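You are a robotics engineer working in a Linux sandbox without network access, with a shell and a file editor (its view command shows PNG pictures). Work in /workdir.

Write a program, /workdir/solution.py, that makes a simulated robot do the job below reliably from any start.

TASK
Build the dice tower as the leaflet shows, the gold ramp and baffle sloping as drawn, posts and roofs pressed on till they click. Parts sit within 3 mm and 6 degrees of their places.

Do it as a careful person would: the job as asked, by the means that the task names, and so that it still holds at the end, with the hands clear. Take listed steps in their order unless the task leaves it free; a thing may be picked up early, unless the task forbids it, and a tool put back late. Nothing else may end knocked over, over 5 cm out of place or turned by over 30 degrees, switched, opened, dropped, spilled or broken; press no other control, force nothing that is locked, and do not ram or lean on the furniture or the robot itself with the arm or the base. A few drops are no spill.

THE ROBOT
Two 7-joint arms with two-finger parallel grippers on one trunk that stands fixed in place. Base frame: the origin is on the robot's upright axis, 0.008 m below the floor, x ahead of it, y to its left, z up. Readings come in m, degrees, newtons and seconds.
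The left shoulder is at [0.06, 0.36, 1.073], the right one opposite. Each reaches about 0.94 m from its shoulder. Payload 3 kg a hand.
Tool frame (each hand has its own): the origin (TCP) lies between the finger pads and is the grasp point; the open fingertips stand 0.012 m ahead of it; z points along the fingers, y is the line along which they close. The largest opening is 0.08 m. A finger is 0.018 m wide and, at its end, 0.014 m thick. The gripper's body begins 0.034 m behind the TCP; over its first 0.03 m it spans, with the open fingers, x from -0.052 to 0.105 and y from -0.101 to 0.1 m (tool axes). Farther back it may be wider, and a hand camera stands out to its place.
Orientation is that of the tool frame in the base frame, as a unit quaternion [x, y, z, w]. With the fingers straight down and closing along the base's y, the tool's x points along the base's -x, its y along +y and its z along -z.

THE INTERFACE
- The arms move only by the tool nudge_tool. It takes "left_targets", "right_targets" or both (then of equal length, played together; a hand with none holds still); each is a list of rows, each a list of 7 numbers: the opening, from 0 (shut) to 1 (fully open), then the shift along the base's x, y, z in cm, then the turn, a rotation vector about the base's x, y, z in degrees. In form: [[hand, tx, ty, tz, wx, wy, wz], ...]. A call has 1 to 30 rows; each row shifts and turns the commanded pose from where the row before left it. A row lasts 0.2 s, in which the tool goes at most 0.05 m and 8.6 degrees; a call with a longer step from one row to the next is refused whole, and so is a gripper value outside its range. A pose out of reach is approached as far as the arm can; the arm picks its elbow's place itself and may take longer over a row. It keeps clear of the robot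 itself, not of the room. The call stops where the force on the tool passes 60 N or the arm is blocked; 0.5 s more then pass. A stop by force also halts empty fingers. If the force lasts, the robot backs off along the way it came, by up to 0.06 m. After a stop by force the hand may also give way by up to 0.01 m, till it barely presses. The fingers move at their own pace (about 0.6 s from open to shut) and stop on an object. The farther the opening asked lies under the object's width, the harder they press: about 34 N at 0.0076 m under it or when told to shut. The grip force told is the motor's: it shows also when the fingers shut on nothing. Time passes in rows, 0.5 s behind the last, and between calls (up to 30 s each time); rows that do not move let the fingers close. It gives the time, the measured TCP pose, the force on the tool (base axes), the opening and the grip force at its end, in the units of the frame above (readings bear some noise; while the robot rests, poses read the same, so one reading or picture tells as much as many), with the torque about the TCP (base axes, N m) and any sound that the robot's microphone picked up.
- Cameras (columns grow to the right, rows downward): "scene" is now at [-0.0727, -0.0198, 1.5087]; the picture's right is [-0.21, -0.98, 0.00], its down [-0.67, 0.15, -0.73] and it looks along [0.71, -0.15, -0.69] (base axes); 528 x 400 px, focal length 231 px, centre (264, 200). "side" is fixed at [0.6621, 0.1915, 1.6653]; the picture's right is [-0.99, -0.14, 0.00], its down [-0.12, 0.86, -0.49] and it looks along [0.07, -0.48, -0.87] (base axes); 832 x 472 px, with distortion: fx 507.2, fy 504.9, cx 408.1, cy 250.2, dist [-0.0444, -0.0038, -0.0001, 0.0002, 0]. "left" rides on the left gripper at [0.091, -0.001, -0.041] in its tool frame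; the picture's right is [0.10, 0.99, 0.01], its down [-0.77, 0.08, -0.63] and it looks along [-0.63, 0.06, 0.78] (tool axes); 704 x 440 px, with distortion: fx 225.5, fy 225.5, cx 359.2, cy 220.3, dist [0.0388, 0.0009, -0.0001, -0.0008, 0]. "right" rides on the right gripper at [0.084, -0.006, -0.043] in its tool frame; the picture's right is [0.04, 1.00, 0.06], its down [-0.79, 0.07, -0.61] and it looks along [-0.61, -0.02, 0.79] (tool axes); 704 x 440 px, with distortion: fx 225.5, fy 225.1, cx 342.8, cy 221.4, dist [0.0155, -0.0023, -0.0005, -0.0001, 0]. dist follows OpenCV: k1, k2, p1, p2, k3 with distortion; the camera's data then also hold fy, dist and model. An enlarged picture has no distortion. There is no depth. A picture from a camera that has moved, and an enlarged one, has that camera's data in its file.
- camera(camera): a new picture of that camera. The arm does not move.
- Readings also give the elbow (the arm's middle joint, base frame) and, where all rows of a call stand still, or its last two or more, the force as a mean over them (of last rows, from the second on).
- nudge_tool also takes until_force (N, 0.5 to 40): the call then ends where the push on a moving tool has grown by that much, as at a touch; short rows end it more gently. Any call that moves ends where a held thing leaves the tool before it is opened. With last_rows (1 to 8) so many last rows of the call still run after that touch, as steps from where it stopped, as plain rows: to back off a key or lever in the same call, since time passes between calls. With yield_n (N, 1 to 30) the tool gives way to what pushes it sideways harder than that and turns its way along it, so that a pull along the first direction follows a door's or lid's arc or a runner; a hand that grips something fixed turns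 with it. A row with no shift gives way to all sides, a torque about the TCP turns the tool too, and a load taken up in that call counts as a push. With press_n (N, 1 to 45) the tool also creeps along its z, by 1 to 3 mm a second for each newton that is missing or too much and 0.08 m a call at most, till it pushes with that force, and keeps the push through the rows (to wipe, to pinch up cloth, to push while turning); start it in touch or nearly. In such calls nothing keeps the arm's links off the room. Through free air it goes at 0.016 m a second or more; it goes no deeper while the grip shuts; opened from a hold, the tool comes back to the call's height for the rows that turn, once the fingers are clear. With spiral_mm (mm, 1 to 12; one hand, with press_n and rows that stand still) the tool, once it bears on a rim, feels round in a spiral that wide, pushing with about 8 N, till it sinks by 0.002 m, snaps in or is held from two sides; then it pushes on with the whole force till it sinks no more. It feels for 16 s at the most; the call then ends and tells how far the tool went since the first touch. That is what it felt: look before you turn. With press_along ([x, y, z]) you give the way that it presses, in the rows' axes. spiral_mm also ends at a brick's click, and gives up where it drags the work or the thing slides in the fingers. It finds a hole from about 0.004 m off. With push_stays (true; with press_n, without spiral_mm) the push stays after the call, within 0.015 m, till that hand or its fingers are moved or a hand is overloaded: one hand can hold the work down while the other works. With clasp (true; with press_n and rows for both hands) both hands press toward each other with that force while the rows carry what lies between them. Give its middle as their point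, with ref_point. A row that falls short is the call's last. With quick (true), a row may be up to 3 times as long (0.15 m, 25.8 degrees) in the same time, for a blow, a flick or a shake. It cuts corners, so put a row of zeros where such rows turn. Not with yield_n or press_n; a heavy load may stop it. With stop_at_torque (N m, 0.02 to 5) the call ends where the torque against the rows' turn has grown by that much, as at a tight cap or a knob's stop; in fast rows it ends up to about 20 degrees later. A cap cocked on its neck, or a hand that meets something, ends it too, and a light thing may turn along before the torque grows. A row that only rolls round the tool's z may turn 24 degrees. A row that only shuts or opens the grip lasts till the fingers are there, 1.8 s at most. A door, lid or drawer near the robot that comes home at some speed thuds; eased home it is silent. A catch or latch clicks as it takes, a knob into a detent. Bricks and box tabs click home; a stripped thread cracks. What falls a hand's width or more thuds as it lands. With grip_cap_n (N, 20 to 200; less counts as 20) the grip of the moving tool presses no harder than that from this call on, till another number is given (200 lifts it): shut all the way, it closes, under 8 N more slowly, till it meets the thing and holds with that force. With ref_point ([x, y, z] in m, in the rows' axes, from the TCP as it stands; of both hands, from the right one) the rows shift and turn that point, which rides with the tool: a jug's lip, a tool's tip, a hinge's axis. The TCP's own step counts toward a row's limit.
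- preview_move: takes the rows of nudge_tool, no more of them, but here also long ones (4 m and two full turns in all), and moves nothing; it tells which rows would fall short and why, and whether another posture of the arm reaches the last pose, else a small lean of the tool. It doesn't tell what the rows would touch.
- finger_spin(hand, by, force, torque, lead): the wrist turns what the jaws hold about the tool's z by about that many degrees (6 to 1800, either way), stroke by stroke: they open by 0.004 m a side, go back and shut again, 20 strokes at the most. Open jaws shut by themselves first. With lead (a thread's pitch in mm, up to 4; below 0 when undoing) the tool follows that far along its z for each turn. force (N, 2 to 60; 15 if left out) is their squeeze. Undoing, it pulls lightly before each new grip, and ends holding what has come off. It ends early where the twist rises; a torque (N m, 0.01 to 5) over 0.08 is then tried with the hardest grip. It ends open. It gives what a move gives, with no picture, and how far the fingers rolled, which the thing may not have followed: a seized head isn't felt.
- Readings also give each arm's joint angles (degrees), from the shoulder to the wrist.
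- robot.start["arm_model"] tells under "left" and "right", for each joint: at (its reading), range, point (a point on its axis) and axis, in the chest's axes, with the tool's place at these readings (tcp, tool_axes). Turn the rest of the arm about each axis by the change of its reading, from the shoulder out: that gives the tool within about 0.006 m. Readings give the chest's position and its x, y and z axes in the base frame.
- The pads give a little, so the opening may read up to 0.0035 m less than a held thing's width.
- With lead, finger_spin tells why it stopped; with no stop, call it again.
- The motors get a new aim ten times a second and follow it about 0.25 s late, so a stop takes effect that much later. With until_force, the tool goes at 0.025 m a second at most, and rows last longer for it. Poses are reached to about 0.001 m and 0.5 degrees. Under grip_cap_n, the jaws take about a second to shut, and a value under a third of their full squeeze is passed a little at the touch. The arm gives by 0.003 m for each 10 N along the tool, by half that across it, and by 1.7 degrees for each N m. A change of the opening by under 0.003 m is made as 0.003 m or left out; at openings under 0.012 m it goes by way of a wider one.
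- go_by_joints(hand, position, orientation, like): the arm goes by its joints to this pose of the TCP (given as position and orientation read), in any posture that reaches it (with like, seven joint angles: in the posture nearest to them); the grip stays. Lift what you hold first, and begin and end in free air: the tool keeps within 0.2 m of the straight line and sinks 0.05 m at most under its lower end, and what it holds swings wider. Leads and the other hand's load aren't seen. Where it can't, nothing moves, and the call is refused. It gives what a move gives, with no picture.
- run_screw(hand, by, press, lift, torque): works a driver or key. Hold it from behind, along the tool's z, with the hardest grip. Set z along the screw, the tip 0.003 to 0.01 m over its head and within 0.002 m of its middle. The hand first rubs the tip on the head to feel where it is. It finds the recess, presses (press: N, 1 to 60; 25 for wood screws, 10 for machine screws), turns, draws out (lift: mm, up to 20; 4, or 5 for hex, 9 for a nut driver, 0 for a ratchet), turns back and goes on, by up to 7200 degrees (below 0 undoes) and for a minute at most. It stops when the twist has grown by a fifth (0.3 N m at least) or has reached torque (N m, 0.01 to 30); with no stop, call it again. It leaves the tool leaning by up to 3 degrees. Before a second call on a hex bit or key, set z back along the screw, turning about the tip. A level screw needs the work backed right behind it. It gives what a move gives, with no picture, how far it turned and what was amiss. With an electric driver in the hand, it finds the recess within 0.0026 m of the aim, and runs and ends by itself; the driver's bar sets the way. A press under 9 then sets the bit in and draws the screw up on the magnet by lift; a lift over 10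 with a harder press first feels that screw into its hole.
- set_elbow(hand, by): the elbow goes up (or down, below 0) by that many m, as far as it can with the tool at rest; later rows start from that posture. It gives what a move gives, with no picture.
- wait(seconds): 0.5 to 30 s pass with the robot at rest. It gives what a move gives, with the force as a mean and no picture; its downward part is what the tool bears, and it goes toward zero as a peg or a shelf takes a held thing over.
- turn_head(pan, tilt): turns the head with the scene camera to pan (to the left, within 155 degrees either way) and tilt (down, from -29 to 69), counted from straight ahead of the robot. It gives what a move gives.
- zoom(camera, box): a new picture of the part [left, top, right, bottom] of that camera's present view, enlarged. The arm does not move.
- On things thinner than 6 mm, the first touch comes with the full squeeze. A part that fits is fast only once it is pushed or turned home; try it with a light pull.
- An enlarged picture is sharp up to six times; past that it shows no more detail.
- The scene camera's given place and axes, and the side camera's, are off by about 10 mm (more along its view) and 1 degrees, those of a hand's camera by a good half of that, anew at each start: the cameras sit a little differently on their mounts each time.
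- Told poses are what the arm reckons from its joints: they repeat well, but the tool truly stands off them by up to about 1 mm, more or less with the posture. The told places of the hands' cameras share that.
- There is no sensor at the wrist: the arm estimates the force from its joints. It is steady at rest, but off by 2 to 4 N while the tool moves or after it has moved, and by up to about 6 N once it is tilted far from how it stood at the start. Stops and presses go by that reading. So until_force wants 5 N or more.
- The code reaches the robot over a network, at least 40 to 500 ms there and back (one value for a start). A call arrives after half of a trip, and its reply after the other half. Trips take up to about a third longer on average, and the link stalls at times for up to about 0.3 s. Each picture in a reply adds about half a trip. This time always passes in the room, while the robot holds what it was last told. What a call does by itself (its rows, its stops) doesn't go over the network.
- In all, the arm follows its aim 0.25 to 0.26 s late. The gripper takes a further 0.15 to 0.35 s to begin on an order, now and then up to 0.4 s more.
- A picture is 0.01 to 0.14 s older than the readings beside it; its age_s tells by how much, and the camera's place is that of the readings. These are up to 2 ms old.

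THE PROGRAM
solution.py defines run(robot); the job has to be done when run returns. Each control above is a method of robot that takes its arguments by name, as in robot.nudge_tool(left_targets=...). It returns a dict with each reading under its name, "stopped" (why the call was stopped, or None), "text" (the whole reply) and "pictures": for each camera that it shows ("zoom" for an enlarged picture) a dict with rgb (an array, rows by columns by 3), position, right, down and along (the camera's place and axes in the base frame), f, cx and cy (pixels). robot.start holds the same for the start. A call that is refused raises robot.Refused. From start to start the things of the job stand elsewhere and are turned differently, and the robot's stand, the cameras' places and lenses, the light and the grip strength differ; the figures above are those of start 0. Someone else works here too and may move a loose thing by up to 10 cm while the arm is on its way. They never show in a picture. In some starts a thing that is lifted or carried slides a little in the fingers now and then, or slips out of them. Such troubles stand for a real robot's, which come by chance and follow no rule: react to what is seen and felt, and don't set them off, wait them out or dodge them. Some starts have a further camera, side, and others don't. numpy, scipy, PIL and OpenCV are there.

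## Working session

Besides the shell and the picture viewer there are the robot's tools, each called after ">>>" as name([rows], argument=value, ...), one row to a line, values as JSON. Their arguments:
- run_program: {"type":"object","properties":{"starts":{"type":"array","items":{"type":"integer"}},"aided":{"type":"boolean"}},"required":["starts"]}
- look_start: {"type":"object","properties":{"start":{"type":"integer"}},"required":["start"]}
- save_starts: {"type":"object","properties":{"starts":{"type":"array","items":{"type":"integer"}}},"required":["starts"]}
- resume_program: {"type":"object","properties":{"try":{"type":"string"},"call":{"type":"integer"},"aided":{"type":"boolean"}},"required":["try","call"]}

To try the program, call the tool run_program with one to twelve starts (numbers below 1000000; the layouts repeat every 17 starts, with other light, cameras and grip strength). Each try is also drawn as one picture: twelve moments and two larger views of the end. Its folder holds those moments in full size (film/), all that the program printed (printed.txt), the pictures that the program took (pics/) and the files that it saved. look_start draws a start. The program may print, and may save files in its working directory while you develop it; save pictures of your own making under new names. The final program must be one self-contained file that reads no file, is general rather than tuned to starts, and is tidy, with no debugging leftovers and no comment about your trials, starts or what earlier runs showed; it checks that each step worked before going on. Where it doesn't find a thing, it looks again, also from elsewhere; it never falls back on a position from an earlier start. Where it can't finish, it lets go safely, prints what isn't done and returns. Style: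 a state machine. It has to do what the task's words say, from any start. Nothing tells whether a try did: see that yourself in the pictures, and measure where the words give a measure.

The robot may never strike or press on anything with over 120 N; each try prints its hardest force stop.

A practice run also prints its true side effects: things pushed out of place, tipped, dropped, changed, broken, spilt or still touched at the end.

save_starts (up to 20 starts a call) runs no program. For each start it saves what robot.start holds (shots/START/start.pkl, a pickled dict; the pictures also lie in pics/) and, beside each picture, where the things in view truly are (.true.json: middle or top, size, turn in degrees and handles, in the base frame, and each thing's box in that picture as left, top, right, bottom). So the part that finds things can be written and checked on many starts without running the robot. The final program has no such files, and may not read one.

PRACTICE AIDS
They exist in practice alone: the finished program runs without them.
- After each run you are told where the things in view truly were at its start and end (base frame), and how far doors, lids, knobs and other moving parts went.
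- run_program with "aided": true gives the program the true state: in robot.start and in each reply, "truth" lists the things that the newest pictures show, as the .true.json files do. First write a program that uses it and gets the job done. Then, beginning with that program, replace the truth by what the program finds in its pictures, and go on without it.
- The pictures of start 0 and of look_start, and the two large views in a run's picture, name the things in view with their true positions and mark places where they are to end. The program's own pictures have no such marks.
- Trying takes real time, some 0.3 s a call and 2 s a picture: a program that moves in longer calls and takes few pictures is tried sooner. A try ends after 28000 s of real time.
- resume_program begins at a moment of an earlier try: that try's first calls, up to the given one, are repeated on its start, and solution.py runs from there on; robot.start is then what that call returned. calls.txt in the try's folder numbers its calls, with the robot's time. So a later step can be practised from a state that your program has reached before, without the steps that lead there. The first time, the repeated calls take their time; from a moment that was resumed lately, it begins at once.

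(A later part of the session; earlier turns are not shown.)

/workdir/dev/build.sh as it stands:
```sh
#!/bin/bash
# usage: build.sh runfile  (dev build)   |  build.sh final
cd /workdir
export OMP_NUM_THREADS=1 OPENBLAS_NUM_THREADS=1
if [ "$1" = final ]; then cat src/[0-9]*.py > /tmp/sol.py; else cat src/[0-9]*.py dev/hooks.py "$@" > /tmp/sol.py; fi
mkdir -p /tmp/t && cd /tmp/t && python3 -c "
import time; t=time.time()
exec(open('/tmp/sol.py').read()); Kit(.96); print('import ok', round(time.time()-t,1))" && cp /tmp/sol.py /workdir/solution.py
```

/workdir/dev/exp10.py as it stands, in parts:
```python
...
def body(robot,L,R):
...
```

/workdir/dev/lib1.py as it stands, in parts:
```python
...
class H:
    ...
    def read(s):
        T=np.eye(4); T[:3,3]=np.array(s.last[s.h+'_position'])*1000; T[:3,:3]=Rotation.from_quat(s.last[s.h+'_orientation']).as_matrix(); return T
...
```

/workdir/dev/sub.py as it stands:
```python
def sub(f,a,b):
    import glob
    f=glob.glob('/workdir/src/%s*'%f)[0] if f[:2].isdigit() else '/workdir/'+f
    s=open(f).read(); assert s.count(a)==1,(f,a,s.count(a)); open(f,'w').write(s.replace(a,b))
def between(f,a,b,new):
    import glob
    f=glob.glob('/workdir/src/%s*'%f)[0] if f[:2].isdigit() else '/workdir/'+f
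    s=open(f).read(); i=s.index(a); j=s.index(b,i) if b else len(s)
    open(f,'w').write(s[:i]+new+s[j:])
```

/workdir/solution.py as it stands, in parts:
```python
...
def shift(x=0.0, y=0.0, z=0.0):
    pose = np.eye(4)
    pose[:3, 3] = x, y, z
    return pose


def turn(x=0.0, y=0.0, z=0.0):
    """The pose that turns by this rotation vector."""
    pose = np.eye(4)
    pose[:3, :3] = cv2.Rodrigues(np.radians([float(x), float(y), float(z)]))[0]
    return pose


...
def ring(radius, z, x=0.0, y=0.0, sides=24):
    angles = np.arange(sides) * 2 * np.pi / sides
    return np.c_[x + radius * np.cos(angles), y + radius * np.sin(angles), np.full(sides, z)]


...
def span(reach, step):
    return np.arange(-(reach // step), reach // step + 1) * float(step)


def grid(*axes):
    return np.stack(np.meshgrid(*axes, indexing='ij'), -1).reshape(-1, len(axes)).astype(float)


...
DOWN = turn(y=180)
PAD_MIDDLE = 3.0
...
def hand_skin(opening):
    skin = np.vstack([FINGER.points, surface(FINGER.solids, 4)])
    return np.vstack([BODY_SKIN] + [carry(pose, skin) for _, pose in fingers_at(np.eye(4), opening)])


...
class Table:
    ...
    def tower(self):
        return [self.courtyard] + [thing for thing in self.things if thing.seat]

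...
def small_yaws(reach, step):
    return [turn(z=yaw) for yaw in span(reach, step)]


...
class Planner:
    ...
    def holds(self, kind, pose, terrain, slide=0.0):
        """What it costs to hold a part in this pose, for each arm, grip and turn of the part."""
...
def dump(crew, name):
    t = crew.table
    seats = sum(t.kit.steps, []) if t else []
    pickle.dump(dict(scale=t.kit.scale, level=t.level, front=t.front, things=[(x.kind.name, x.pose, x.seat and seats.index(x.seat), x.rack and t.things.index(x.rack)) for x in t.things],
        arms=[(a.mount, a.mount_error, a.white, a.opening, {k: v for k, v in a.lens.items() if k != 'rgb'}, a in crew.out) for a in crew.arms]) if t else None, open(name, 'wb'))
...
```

```bash
cd /workdir/dev && python3 - <<'EOF'
from sub import sub
sub('20',"((x, y, 2.5), (0, 180)","((x, y, 3.5), (0, 180)")
sub('20',"((-143, 0, 2.5)","((-143, 0, 3.5)")
sub('10','''import contextlib
''','''"""Builds the dice tower.

The hand cameras find each thing by fitting the edges of its model to their
pictures. A planner picks an arm and a grip for each of the leaflet's steps, and
the state machine at the end of this file takes, fits and checks part by part.

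Lengths are in millimetres and angles in degrees. A pose is a 4 x 4 matrix.
"""
import contextlib
''')
sub('10','''
# Lengths are in millimetres and angles in degrees. A pose is a 4 x 4 matrix.
''','')
EOF
cd /workdir && dev/build.sh final && head -24 solution.py && awk 'length>122' solution.py; grep -n 'open(\|pickle\|truth\|print(' solution.py; cp solution.py /tmp/final_046.py; rm -rf /tmp/src_046; cp -r src /tmp/src_046
```

```text
import ok 3.6
"""Builds the dice tower.

The hand cameras find each thing by fitting the edges of its model to their
pictures. A planner picks an arm and a grip for each of the leaflet's steps, and
the state machine at the end of this file takes, fits and checks part by part.

Lengths are in millimetres and angles in degrees. A pose is a 4 x 4 matrix.
"""
import contextlib
import copy
import functools
import itertools
from dataclasses import dataclass, replace

import cv2
import numpy as np
from scipy import ndimage
from scipy.spatial import ConvexHull
from scipy.spatial.transform import Rotation


# ---------------------------------------------------------------- geometry

UP = np.array([0.0, 0.0, 1.0])
    points = np.vstack([layer[agreement([view.lookup(view.nearness, layer) for view in views]) > 0.6] for layer in layers])
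        """Looks at a thing and what stands with it, and corrects their place by up to about so much, if they are there."""
        farther, better = fits(pairs, views, others, shift(*middle), ON_TABLE, guesses, (2 * step, 2, 1.4, 1, 0.6, 0.4))[0]
        fields = part.middle + np.vstack([np.zeros(3), ring(170, 0, sides=6), ring(330, 0, sides=12), ring(490, 0, sides=18)])
            goals = finals + [(pose, leaving + kind.relay + (again.min(2) + onward).min(), None) for pose, leaving, again in stops]
                lowest = carry(tools, np.vstack([carry(held, thing.kind.shape.corners), hand_skin(opening)]))[..., 2].min(1)
1045:    def footprint(self):
2484:        print(f'The tower is not finished: {reason}. Not fitted: {", ".join(left)}.')
```

```bash
cd /workdir && cat src/70_planner.py; awk 'length>120 {print FILENAME": "FNR": "$0}' src/*.py
```

```text
# ---------------------------------------------------------------- planning

CRAMPED = np.array([np.inf, 8, 2, 0])
BLOCKED = 500.0
NEIGHBOURHOOD = 330.0


@dataclass
class Move:
    """A thing's way to a goal, which for a seat lies in the courtyard's frame.

    With a path the thing is slid through those poses. Without an arm there is no direct way.
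    """
    cost: float
    thing: Thing
    seat: Seat = None
    arm: Arm = None
    grip: Grip = None
    goal: np.ndarray = None
    path: list = None


def cost_of(moves):
    return sum(move.cost for move in moves)


def between_pads(shape, tools, opening):
    """A shape's middle and width along the closing line, for tools that are given in its frame.

    Each comes four times: for the pads as they stand, a little to either side and a little drawn back.
    """
    starts = carry(tools, grid(np.linspace(-11, 11, 10), [0], [*np.arange(-5, 11, 2.5), 12])).reshape(-1, 10, 8, 3)
    ends = np.full((2, *starts.shape[:-1]), -99.0)
    for planes in shape.planes:
        enter, leave = chord(planes, starts, tools[:, None, None, :3, 1])
        ends = np.where(enter.clip(-opening / 2) < leave.clip(max=opening / 2), np.maximum(ends, [-enter, leave]), ends)
    windows = ends[:, :, 1:-1], ends[:, :, :-2], ends[:, :, 2:], ends[:, :, 1:-1, :-2]
    left, right = np.stack([window.max((2, 3)) for window in windows], -1)
    return (right - left) / 2, right + left


def descent(tool):
    """The way from a grip to one millimetre higher, with the fingers sliding along their faces."""
    closing = tool[:3, 1]
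    return (UP - closing * closing[2]) / (1 - closing[2] ** 2)


class Planner:
    """Chooses arms, grips and seats for the things on a table. With anyhow, rescue grips and all rests count too."""

    def __init__(self, arms, table, anyhow=False):
        self.arms, self.table, self.anyhow = arms, table, anyhow

    def terrain(self, without=(), extra=()):
        return Terrain(self.table.all_but(*without) + list(extra), self.table.level)

    def efforts(self, tools, opening, terrain, lift, slide=0.0):
        """For each arm, what it costs to bring the hand down to these poses from so much higher."""
        costs = np.array([np.where(arm.strain(shift(z=lift) @ tools) < np.inf, arm.strain(tools), np.inf)
                          for arm in self.arms])
        for arm, row in zip(self.arms, costs):
            rises = terrain.rises(arm, tools[row < np.inf], opening)
            row[row < np.inf] += CRAMPED[(rises <= slide).sum(1)] + (rises * (rises <= slide)).max(1) / 40
        for miss in self.table.misses:
            costs += 200 * (length(carry(tools, FINGER.corners) - carry(miss, FINGER.corners)).max(-1) < 8)
        return costs

    def holds(self, kind, pose, terrain, slide=0.0):
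        """What it costs to hold a part in this pose, for each arm, grip and turn of the part."""
        tools = pose @ kind.tools
        tools[[grip.shallow for grip in kind.grips], :, 2, 3] += 3
        lift = self.table.ceiling - carry(pose, kind.shape.corners)[:, 2].min()
        usable = (abs(tools[..., 2, 1]) < 0.5) & (tools[..., 2, 2] < -0.45)
        usable[kind.usual:] &= self.anyhow
        openings = np.array([[grip.opening] for grip in kind.grips])
        costs = np.full((len(self.arms), *usable.shape), np.inf)
        for opening in np.unique(openings):
            chosen = usable & (openings == opening)
            costs[:, chosen] = self.efforts(tools[chosen], opening, terrain, lift, slide)
        return costs + 20 * tools[..., 2, 1] ** 2

    def join(self, thing, taking, pose, leaving, seat=None):
        """The cheapest move with one grip for both taking a thing and leaving it in this pose."""
        kind = thing.kind
        totals = taking.min(2) + leaving.min(2) + kind.costs
        a, g = np.unravel_index(totals.argmin(), totals.shape)
        if totals[a, g] > BLOCKED:
            return Move(BLOCKED, thing, seat)
        first, last = kind.turns[taking[a, g].argmin()], kind.turns[leaving[a, g].argmin()]
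        grip = replace(kind.grips[g], pose=first @ kind.grips[g].pose)
        return Move(totals[a, g], thing, seat, self.arms[a], grip, pose @ last @ inverse(first))

    def seated(self, seat):
        return Thing(seat.kind, self.table.courtyard.pose @ seat.pose, seat)

    def direct(self, thing, taking, seat, terrain):
        """The move straight to a seat, unless a stop on the table seems better."""
        leaving = self.holds(thing.kind, self.seated(seat).pose, terrain, seat.slide)
        by_relay = min(thing.kind.relay + min(taking.min(), 25) + leaving.min(), BLOCKED)
        move = self.join(thing, taking, seat.pose, leaving, seat)
        return move if move.cost < by_relay else Move(by_relay, thing, seat)

    def step(self, first=None):
        """The moves of the leaflet's current step, for each seat to begin with; the handiest parts go first."""
        seats = self.table.open_seats()
        kind = seats[0].kind
        order, taking = [], {}
        for _ in seats:
            rising = [self.seated(seat) for seat in seats if order]
            left = [thing for thing in self.table.loose(kind) if thing not in order]
            for thing in left:
                taking[thing] = self.holds(kind, thing.pose, self.terrain(order + [thing], rising))
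            order.append(first if first in left else min(left, key=lambda thing: taking[thing].min()))

        @functools.cache
        def ways(filled):
            if len(filled) == len(seats):
                return [[]]
            thing = order[len(filled)]
            terrain = self.terrain(order[:len(filled) + 1], map(self.seated, filled))
            return [[self.direct(thing, taking[thing], seat, terrain)] + min(ways(filled | {seat}), key=cost_of)
                    for seat in seats if seat not in filled]

        return ways(frozenset())

    def rehearse(self, site):
        """All the moves that are left, if the courtyard stood at this site."""
        table, moves = self.table.copy(), []
        table.put_courtyard(site)
        while table.open_seats():
            for move in min(Planner(self.arms, table).step(), key=cost_of):
                move.thing.seat = move.seat
                moves.append(move)
            table.put_courtyard(site)
        return moves

    def spots(self, radius, terrain, keep_free):
        """Roomy places within easy reach, well apart from each other and outside the (middle, radius) circles."""
        table = self.table
        across = carry(inverse(table.front), corners_of(table.things))[:, 1]
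        points = carry(table.front, grid(np.arange(radius + 20, 300, 10), np.arange(across.min(), across.max(), 10), [0]))
        room = terrain.distances().take(terrain.cells(points)) - radius
        for middle, berth in keep_free:
            room = np.minimum(room, length((points - middle)[:, :2]) - berth - radius)
        reaches = np.array([length((points - arm.shoulder)[:, :2]) for arm in self.arms])
        merit = np.minimum(room, 70) + 20 * (reaches < 740).sum(0)
        chosen = []
        for k in np.argsort(-merit):
            if room[k] > 12 and reaches[:, k].min() < 760 and all(length(points[k] - spot) > 60 for spot in chosen):
                chosen.append(points[k])
        return chosen[:8 if self.anyhow else 14]

    def stops(self, thing, terrain, keep_free):
        """Yields poses to leave a thing in on the table, with the costs of leaving it so and of taking it again.

        A thing that is let go with a small tilt rights itself.
        """
        kind = thing.kind
        radius = kind.shape.radius if self.anyhow else length(kind.shape.corners[:, :2]).max()
        spots = self.spots(radius, terrain, keep_free)
        for spot, rest in itertools.product(spots, kind.rests if self.anyhow else kind.rests[:1]):
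            tilt = tilt_of(rest)
            for yaw in range(0, 360 if tilt > 1 else 360 // len(kind.turns), 30):
                place = shift(*spot) @ turn(z=yaw)
                leaving = self.holds(kind, place @ rest, terrain, 8 * (tilt > 45))
                again = self.holds(kind, place @ (rest if tilt > 45 else kind.rests[0]), terrain) if tilt > 1 else leaving
                yield place @ rest, leaving + length((spot - thing.middle)[:2]) / 300 + tilt / 3 * (tilt < 45), again

    def route(self, thing, ends=(), keep_free=()):
        """The first move on a thing's best way to one of the ends, which are seats with what each costs later on.

        On the way it may be left on the table and gripped anew. With no ends it stays there.
        """
        kind, terrain = thing.kind, self.terrain([thing])
        taking = self.holds(kind, thing.pose, terrain)
        stops = list(self.stops(thing, terrain, keep_free)) if taking.min() < np.inf else []
        finals = [(seat.pose, self.holds(kind, self.seated(seat).pose, terrain, seat.slide) + later, seat)
                  for seat, later in ends]
        goals = finals
        for _ in range(4 if ends else 1):
            onward = np.min([leaving.min(2) for _, leaving, _ in goals] or [0], axis=0) + kind.costs
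            goals = finals + [(pose, leaving + kind.relay + (again.min(2) + onward).min(), None) for pose, leaving, again in stops]
        return min((self.join(thing, taking, *goal) for goal in goals), key=lambda move: move.cost,
                   default=Move(BLOCKED, thing))

    def ease(self, kind, pose, terrain):
        return (self.holds(kind, pose, terrain).min(2) + kind.costs).min()

    def straight_ways(self, thing, terrain):
        """Free paths over the table, each with what it costs to go it and to grip the thing at its end."""
        room, front = terrain.distances(), self.table.front
        foot = carry(thing.pose, thing.kind.shape.points)
        least = np.clip(room.take(terrain.cells(foot)).min() - 1.2, -3, 4)
        for direction in ring(1, 0, sides=20) @ front[:3, :3].T:
            path = [thing.pose]
            for distance in range(10, 270, 10):
                there, path = foot + direction * distance, path + [shift(*direction * distance) @ thing.pose]
                if room.take(terrain.cells(there)).min() <= least or carry(inverse(front), there.mean(0))[0] < 30:
                    break
                if distance % 20 == 0:
                    cost = self.ease(thing.kind, path[-1], terrain)
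                    yield cost + distance / 30, path
                    if cost < 1:
                        break

    def winding_ways(self, thing, terrain):
        """The same for paths that may turn, and brush the racks."""
        loose = [other for other in self.table.all_but(thing) if other.kind.grips and not other.rack]
        lattice = Lattice(self, thing, least_room=-3, movable=loose, moving_toll=np.inf, farthest=10)
        middles = lattice.places(thing.kind.shape.middle)
        reach = np.min([length((middles - arm.shoulder)[:, :2]) for arm in self.arms], axis=0)
        room = np.minimum(terrain.distances().take(terrain.cells(middles)), 40)
        effort = np.where(lattice.way < 650, lattice.way / 100, np.inf)
        for node in lattice.least_of(effort.ravel() + np.maximum(reach - 720, 0) / 10 - room / 2, 12):
            yield self.ease(thing.kind, lattice.pose(node), terrain) + effort[node], lattice.path(node)

    def drag(self, thing):
        """The move in which a fingertip draws a thing that is hard to grip to where that is easier."""
        terrain = self.terrain([thing])
        best, now = Move(BLOCKED, thing), self.ease(thing.kind, thing.pose, terrain)
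        if now < 7 or not thing.tops or not (self.anyhow or thing.stands):
            return best
        ways = (self.winding_ways if self.anyhow else self.straight_ways)(thing, terrain)
        ways = sorted((way for way in ways if way[0] < now - 3), key=lambda way: way[0])
        footprint = thing.footprint[:, :2].astype(np.float32)
        for arm, (top, risk) in itertools.product(self.arms, thing.tops):
            grips = inverse(thing.pose) @ [shift(*top - lowest_spot(each)) @ each for each in arm.attitudes(top)]
            for cost, path in ways:
                borne_at = top + 0.7 * (top[2] - self.table.level) * unit(place_of(path[-1]) - place_of(path[0]))
                if thing.stands and cv2.pointPolygonTest(footprint, borne_at[:2], False) <= 0:
                    continue
                efforts = np.full(len(grips), cost + risk)
                for pose in path:
                    left = efforts < best.cost
                    here = Planner([arm], self.table).efforts(pose @ grips[left], 0, terrain, 120)[0]
                    efforts[left] = np.maximum(efforts[left], cost + risk + here)
                if efforts.min() < best.cost:
                    best = Move(efforts.min(), thing, None, arm, Grip(grips[efforts.argmin()], 0, 0), path[-1], path)
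        return best

    def pinches(self, thing, arm, opening, terrain):
        """Poses, with their costs, from which fingers that are so far open close on a thing without squeezing it out."""
        def measured(tools):
            return between_pads(thing.kind.shape, inverse(thing.pose) @ tools, opening)

        seeds = carry(thing.pose, thing.kind.shape.points)
        seeds = seeds[np.unique((seeds / 14).round(), axis=0, return_index=True)[1]]
        attitudes = arm.attitudes(thing.middle)[::2]
        tools = np.vstack([shift(*seed) @ attitudes[abs(attitudes[:, 2, 1]) < 0.65] for seed in seeds]) @ shift(z=-4)
        tools = tools[arm.strain(tools) < np.inf]
        middle, width = measured(tools)
        tools[:, :3, 3] += middle[:, :1] * tools[:, :3, 1]
        tools = tools[(width[:, 0] > max(opening - 30, 2)) & (width[:, 0] < opening - 6)]
        tools[:, 2, 3] += terrain.rises(arm, tools, opening)[:, 1] + 0.01
        middle, width = measured(shift(z=-1.5) @ tools)
        taper, skew = (width[:, :1] - width).max(1), abs(middle - middle[:, :1]).max(1)
        sure = (width.min(1) > 2) & (taper < 1.6) & (skew < 4)
        efforts = Planner([arm], self.table).efforts(tools[sure], opening, terrain, 150)[0]
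        return zip(efforts + 4 * (taper + skew)[sure], tools[sure])

    def snatch(self, thing):
        """The move that takes a thing by whatever grip there is, and lays it down where there is room."""
        terrain, points = self.terrain([thing]), carry(thing.pose, surface(thing.kind.shape.solids, 3))
        pinches = sorted(((cost, arm, opening, tool) for arm in self.arms for opening in (20, 40, 60, 80)
                          for cost, tool in self.pinches(thing, arm, opening, terrain) if cost < BLOCKED),
                         key=lambda pinch: pinch[0])
        spots = self.spots(thing.kind.shape.radius, terrain, [(thing.middle, 0)])
        for cost, arm, opening, tool in pinches:
            passing = np.vstack([points - height * descent(tool) for height in range(-2, 50, 4)])
            if any(shape.distance(carry(inverse(pose), passing)).min() < 1
                   for shape, pose in [(BODY, tool), *fingers_at(tool, opening)]):
                continue
            held = inverse(tool) @ thing.pose
            for spot in spots:
                tools = arm.attitudes(spot)
                middles = carry(tools @ held, [thing.kind.shape.middle])[:, 0]
                lowest = carry(tools, np.vstack([carry(held, thing.kind.shape.corners), hand_skin(opening)]))[..., 2].min(1)
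                tools[:, :3, 3] = spot - np.c_[middles[:, :2], lowest]
                efforts = Planner([arm], self.table).efforts(shift(z=3) @ tools, opening, terrain, 150)[0]
                efforts += middles[:, 2] - lowest
                if efforts.min() < np.inf:
                    grip = Grip(inverse(held), opening - 9, 0, shallow=True, rough=True)
                    return Move(cost, thing, None, arm, grip, tools[efforts.argmin()] @ held)
        return Move(BLOCKED, thing)

    def tow(self, path):
        """The move that slides the courtyard farthest along a path with one grip."""
        courtyard, tower = self.table.courtyard, self.table.tower
        others = self.terrain(tower)
        costs = np.array([self.holds(courtyard.kind, pose, others)[..., 0] for pose in path])
        costs[0] = self.holds(courtyard.kind, path[0], self.terrain([courtyard]))[..., 0]
        costs = np.maximum.accumulate(costs) + courtyard.kind.costs
        costs[:-1] += 30 + np.arange(len(path) - 1, 0, -1)[:, None, None]
        count, a, g = np.unravel_index(costs.argmin(), costs.shape)
        if count == 0:
            return Move(BLOCKED, courtyard)
        return Move(costs.min(), courtyard, None, self.arms[a], courtyard.kind.grips[g], path[count], path[:count + 1])

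    def blockers(self, thing):
        """The fewest loose neighbours that have to go before a thing can be gripped or drawn out."""
        def free_without(gone):
            planner = Planner(self.arms, copy.copy(self.table), self.anyhow)
            planner.table.things = self.table.all_but(*gone)
            return planner.ease(thing.kind, thing.pose, planner.terrain([thing])) < np.inf or planner.drag(thing).arm

        gone = [other for other in self.table.loose(*self.table.kit.parts)
                if 0 < length(other.middle - thing.middle) < NEIGHBOURHOOD]
        if free_without([]) or not free_without(gone):
            return []
        for other in sorted(gone, key=lambda other: (-other.kind.relay, -length(other.middle - thing.middle))):
            if free_without([each for each in gone if each is not other]):
                gone.remove(other)
        return gone

    def proposals(self):
        """Yields moves that would get on with the leaflet's current step, the likeliest first."""
        planners = self, Planner(self.arms, self.table, anyhow=True)
        things = sorted((move.thing for move in self.step()[0]), key=lambda thing: not thing.stray)
        for thing in things:
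            ways = sorted(self.step(thing), key=cost_of)
            least = min(cost_of(way[1:]) for way in ways)
            ends = [(way[0].seat, cost_of(way[1:]) - least) for way in ways]
            workroom = (thing.middle, NEIGHBOURHOOD), (place_of(self.table.courtyard.pose), 170)
            for planner in planners:
                if planner.anyhow:
                    yield planner.route(thing, ends)
                    yield planner.snatch(thing)
                    yield planner.drag(thing)
                else:
                    yield planner.drag(thing)
                    yield ways[0][0]
                    yield planner.route(thing, ends)
                for blocker, mover in itertools.product(planner.blockers(thing), planners):
                    if blocker.kind is thing.kind:
                        yield min(self.step(blocker), key=cost_of)[0]
                    yield mover.route(blocker, keep_free=workroom)
                    yield mover.drag(blocker)


class Lattice:
    """The poses to which a thing can be slid, as turns and shifts, with the cost of the way to each.

    The thing keeps the least room to what is fixed, and goes inward on the table by farthest at the most.
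    """
    AXES = span(120, 7.5), span(300, 10), span(400, 10)
    STEPS = length(grid(span(12, 12), span(10, 10), span(10, 10))).reshape(3, 3, 3)
    HERE = tuple(len(axis) // 2 for axis in AXES)

    def __init__(self, planner, thing, least_room, movable, moving_toll, farthest=np.inf):
        self.planner, self.table, self.movable = planner, planner.table, movable
        self.turned = np.array([about(thing.middle, turn(z=yaw)) @ thing.pose for yaw in self.AXES[0]])
        self.shifts = carry(turn(z=yaw_of(self.table.front)), grid(*self.AXES[1:], [0]))
        rim = [np.linspace(a, b, 2 + int(length(b - a) / 8)) for a, b in outline(thing.footprint)]
        self.rim = carry(inverse(thing.pose), np.vstack(rim))
        toll = self._tolls(planner.terrain([*self.table.group(thing), *movable]), least_room, moving_toll)
        toll[:, self.AXES[1] > farthest] = np.inf
        self.way = np.full(toll.shape, np.inf)
        self.way[self.HERE] = 0
        for _ in range(70):
            self.way = np.minimum(self.way, ndimage.grey_erosion(self.way, structure=-self.STEPS) + toll)

    def _tolls(self, fixed, least_room, moving_toll):
        """What it costs to pass each pose, for want of room or for things that would have to be moved."""
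        rooms = fixed.distances(), Terrain(self.movable, self.table.level).distances()
        tolls = []
        for pose in self.turned:
            points = carry(pose, self.rim) + self.shifts[:, None]
            room, spare = (layer.take(fixed.cells(points)).min(1) for layer in rooms)
            room = np.minimum(room, carry(inverse(self.table.front), points)[..., 0].min(1) + 4) - least_room
            tolls.append(np.where(room < 0, np.inf, np.maximum(10 - room, 0) ** 2) + np.where(spare < 10, moving_toll, 0))
        return np.reshape(tolls, [len(axis) for axis in self.AXES])

    def pose(self, node):
        return shift(*self.shifts[node[1] * len(self.AXES[2]) + node[2]]) @ self.turned[node[0]]

    def places(self, point):
        """Where a point of the thing is at each node."""
        return (carry(self.turned, [point]) + self.shifts).reshape(-1, 3)

    def path(self, node):
        """The poses from where the thing is to this node."""
        nodes, padded = [tuple(node)], np.pad(self.way, 1, constant_values=np.inf)
        while self.way[nodes[-1]] > 0:
            around = padded[tuple(slice(k, k + 3) for k in nodes[-1])] + np.where(self.STEPS, self.STEPS, np.inf)
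            nodes.append(tuple(np.add(nodes[-1], np.unravel_index(around.argmin(), around.shape)) - 1))
        return [self.pose(node) for node in reversed(nodes)]

    def least_of(self, costs, count):
        """The nodes of least cost that are well apart from each other."""
        places, nodes = grid(*self.AXES) * [1.5, 1, 1], []
        while len(nodes) < count and costs.min() < np.inf:
            nodes.append(np.unravel_index(costs.argmin(), self.way.shape))
            costs = np.where(length(places - places[costs.argmin()]) < 38, np.inf, costs)
        return nodes


class Sites(Lattice):
    """The courtyard's lattice. Roofs that are easy to grip can be moved out of its way."""

    def __init__(self, planner):
        roofs = [thing for thing in planner.table.loose(planner.table.kit.roof)
                 if planner.ease(thing.kind, thing.pose, planner.terrain([thing])) < 8]
        super().__init__(planner, planner.table.courtyard, least_room=2, movable=roofs, moving_toll=60)

    def in_the_way(self, path):
        rim = carry(np.array(path), self.rim)[..., :2]
        return [thing for thing in self.movable if len(path) > 1 and
                length(rim - thing.middle[:2]).min() < min(19, length(rim[0] - thing.middle[:2]).min() - 1)]

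    def promising(self, count):
        """Nodes that are chosen by how well the arms reach the parts and the tower."""
        table, towers = self.table, self.places(np.zeros(3))
        shoulders = np.array([arm.shoulder[:2] for arm in self.planner.arms])
        at_tower = (np.maximum(length(towers[:, None, :2] - shoulders) - 660, 0) / 70) ** 3
        guess = self.way.ravel() / 250
        for thing in table.all_but(*table.tower):
            if thing.kind.grips:
                at_part = (np.maximum(length(thing.middle[:2] - shoulders) - 760, 0) / 45) ** 3
                guess = guess + (np.minimum(at_part - at_part.min(), thing.kind.relay) + at_tower).min(1)
        posts = Terrain(table.loose(table.kit.post), table.level)
        return self.least_of(guess + np.maximum(120 - posts.distances().take(posts.cells(towers)), 0) / 8, count)

    def best_path(self):
        """The way to the site at which the rest of the job is easiest; it may be to stay."""
        bother = 3 if len(self.table.tower) == 1 else 30
        return self.path(min([self.HERE] + self.promising(9), key=lambda node: (
            cost_of(self.planner.rehearse(self.pose(node))) + self.way[node] / 250 + bother * (node != self.HERE))))

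    def path_aside(self, things):
        """The way to a site that leaves the table free between these things and its front."""
        across = self.table.front[:3, 1]
        gaps = [abs((self.places(point) - thing.middle) @ across) for point in self.rim[::5] for thing in things]
        return self.path(self.least_of(self.way.ravel() / 250 - np.minimum(np.min(gaps, axis=0), 130) / 4, 1)[0])
src/20_kit.py: 59:             pose = shift(*np.multiply(point, self.scale)) @ turn(z=heading) @ turn(y=-lean) @ DOWN @ shift(z=-PAD_MIDDLE)
src/20_kit.py: 147:         rescues = [((x, y, z), (heading, heading + 180), span(175, 7), width, cost) for x, y, z, heading, width, cost in (
src/35_search.py: 35:     points = np.vstack([layer[agreement([view.lookup(view.nearness, layer) for view in views]) > 0.6] for layer in layers])
src/60_scout.py: 217:                 guesses = sweep(pairs, views, (), foot, small_yaws(36, 3), grid(span(200, 10), span(300, 10), [0]), 10, 2)
src/60_scout.py: 375:         """Looks at a thing and what stands with it, and corrects their place by up to about so much, if they are there."""
src/60_scout.py: 382:         farther, better = fits(pairs, views, others, shift(*middle), ON_TABLE, guesses, (2 * step, 2, 1.4, 1, 0.6, 0.4))[0]
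src/60_scout.py: 401:         return self.views_of(corners, np.array([100, 45, -15, -75, -135, -190]) * arm.outward, arm, margin, slants=slants)
src/60_scout.py: 426:         fields = part.middle + np.vstack([np.zeros(3), ring(170, 0, sides=6), ring(330, 0, sides=12), ring(490, 0, sides=18)])
src/70_planner.py: 143:         points = carry(table.front, grid(np.arange(radius + 20, 300, 10), np.arange(across.min(), across.max(), 10), [0]))
src/70_planner.py: 168:                 again = self.holds(kind, place @ (rest if tilt > 45 else kind.rests[0]), terrain) if tilt > 1 else leaving
src/70_planner.py: 184:             goals = finals + [(pose, leaving + kind.relay + (again.min(2) + onward).min(), None) for pose, leaving, again in stops]
src/70_planner.py: 244:         """Poses, with their costs, from which fingers that are so far open close on a thing without squeezing it out."""
src/70_planner.py: 279:                 lowest = carry(tools, np.vstack([carry(held, thing.kind.shape.corners), hand_skin(opening)]))[..., 2].min(1)
src/70_planner.py: 372:             tolls.append(np.where(room < 0, np.inf, np.maximum(10 - room, 0) ** 2) + np.where(spare < 10, moving_toll, 0))
```

```bash
cd /workdir/dev && python3 - <<'EOF'
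from sub import sub
sub('20',"pose = shift(*np.multiply(point, self.scale)) @ turn(z=heading) @ turn(y=-lean) @ DOWN @ shift(z=-PAD_MIDDLE)","pose = (shift(*np.multiply(point, self.scale)) @ turn(z=heading) @ turn(y=-lean) @ DOWN\n                    @ shift(z=-PAD_MIDDLE))")
sub('20',"""width, cost) for x, y, z, heading, width, cost in (
            (12, 0, 16, 0, 50, 1), (0, 0, 10, 0, 50, 2), (0, -12""","""width, cost)
                   for x, y, z, heading, width, cost in ((12, 0, 16, 0, 50, 1), (0, 0, 10, 0, 50, 2),
                                                         (0, -12""")
sub('35',"> 0.6] for layer in layers])","> 0.6]\n                        for layer in layers])")
sub('60',"foot, small_yaws(36, 3), grid(span(200","foot, small_yaws(36, 3),\n                                grid(span(200")
sub('60',"Looks at a thing and what stands with it, and corrects their place by up to about so much, if they are there.","Whether a thing and what stands with it are there; corrects their place by up to about so much.")
sub('60',"ON_TABLE, guesses, (2 * step,","ON_TABLE, guesses,\n                               (2 * step,")
sub('60',"* arm.outward, arm, margin, slants=slants)","* arm.outward,\n                             arm, margin, slants=slants)")
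sub('60',"ring(330, 0, sides=12), ring(490","ring(330, 0, sides=12),\n                                          ring(490")
sub('70',"300, 10), np.arange(across.min()","300, 10),\n                                         np.arange(across.min()")
sub('70',"again = self.holds(kind, place @ (rest if tilt > 45 else kind.rests[0]), terrain) if tilt > 1 else leaving","again = (self.holds(kind, place @ (rest if tilt > 45 else kind.rests[0]), terrain)\n                         if tilt > 1 else leaving)")
sub('70',".min(), None) for pose, leaving, again in stops]",".min(), None)\n                              for pose, leaving, again in stops]")
sub('70',"Poses, with their costs, from which fingers that are so far open close on a thing without squeezing it out.","Poses, with their costs, from which fingers so far open close on a thing without squeezing it out.")
sub('70',"thing.kind.shape.corners), hand_skin(opening)]))","thing.kind.shape.corners),\n                                                 hand_skin(opening)]))")
sub('70',"** 2) + np.where(spare < 10","** 2)\n                         + np.where(spare < 10")
EOF
cd /workdir && dev/build.sh final && awk 'length>120' solution.py; python3 - <<'EOF'
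import ast,re,collections
def t(f):
    m=ast.parse(open(f).read())
    for n in ast.walk(m):
        if isinstance(n,(ast.FunctionDef,ast.ClassDef,ast.Module)) and ast.get_docstring(n): n.body=n.body[1:]
    return ast.dump(m)
print(t('/tmp/final_046.py')==t('/workdir/solution.py'))
s=open('/workdir/solution.py').read(); c=collections.Counter(re.findall(r'\w+',s))
print([n for n in re.findall(r'(?:def|class) (\w+)',s)+re.findall(r'^([A-Z_]+)\b',s,re.M) if c[n]<2])
EOF
cp solution.py /tmp/final_046.py; rm -rf /tmp/src_046; cp -r src /tmp/src_046; df -h /workdir | tail -1
```

```text
import ok 3.0
True
[]
/dev/vda        252G   13G   69G  16% /
```

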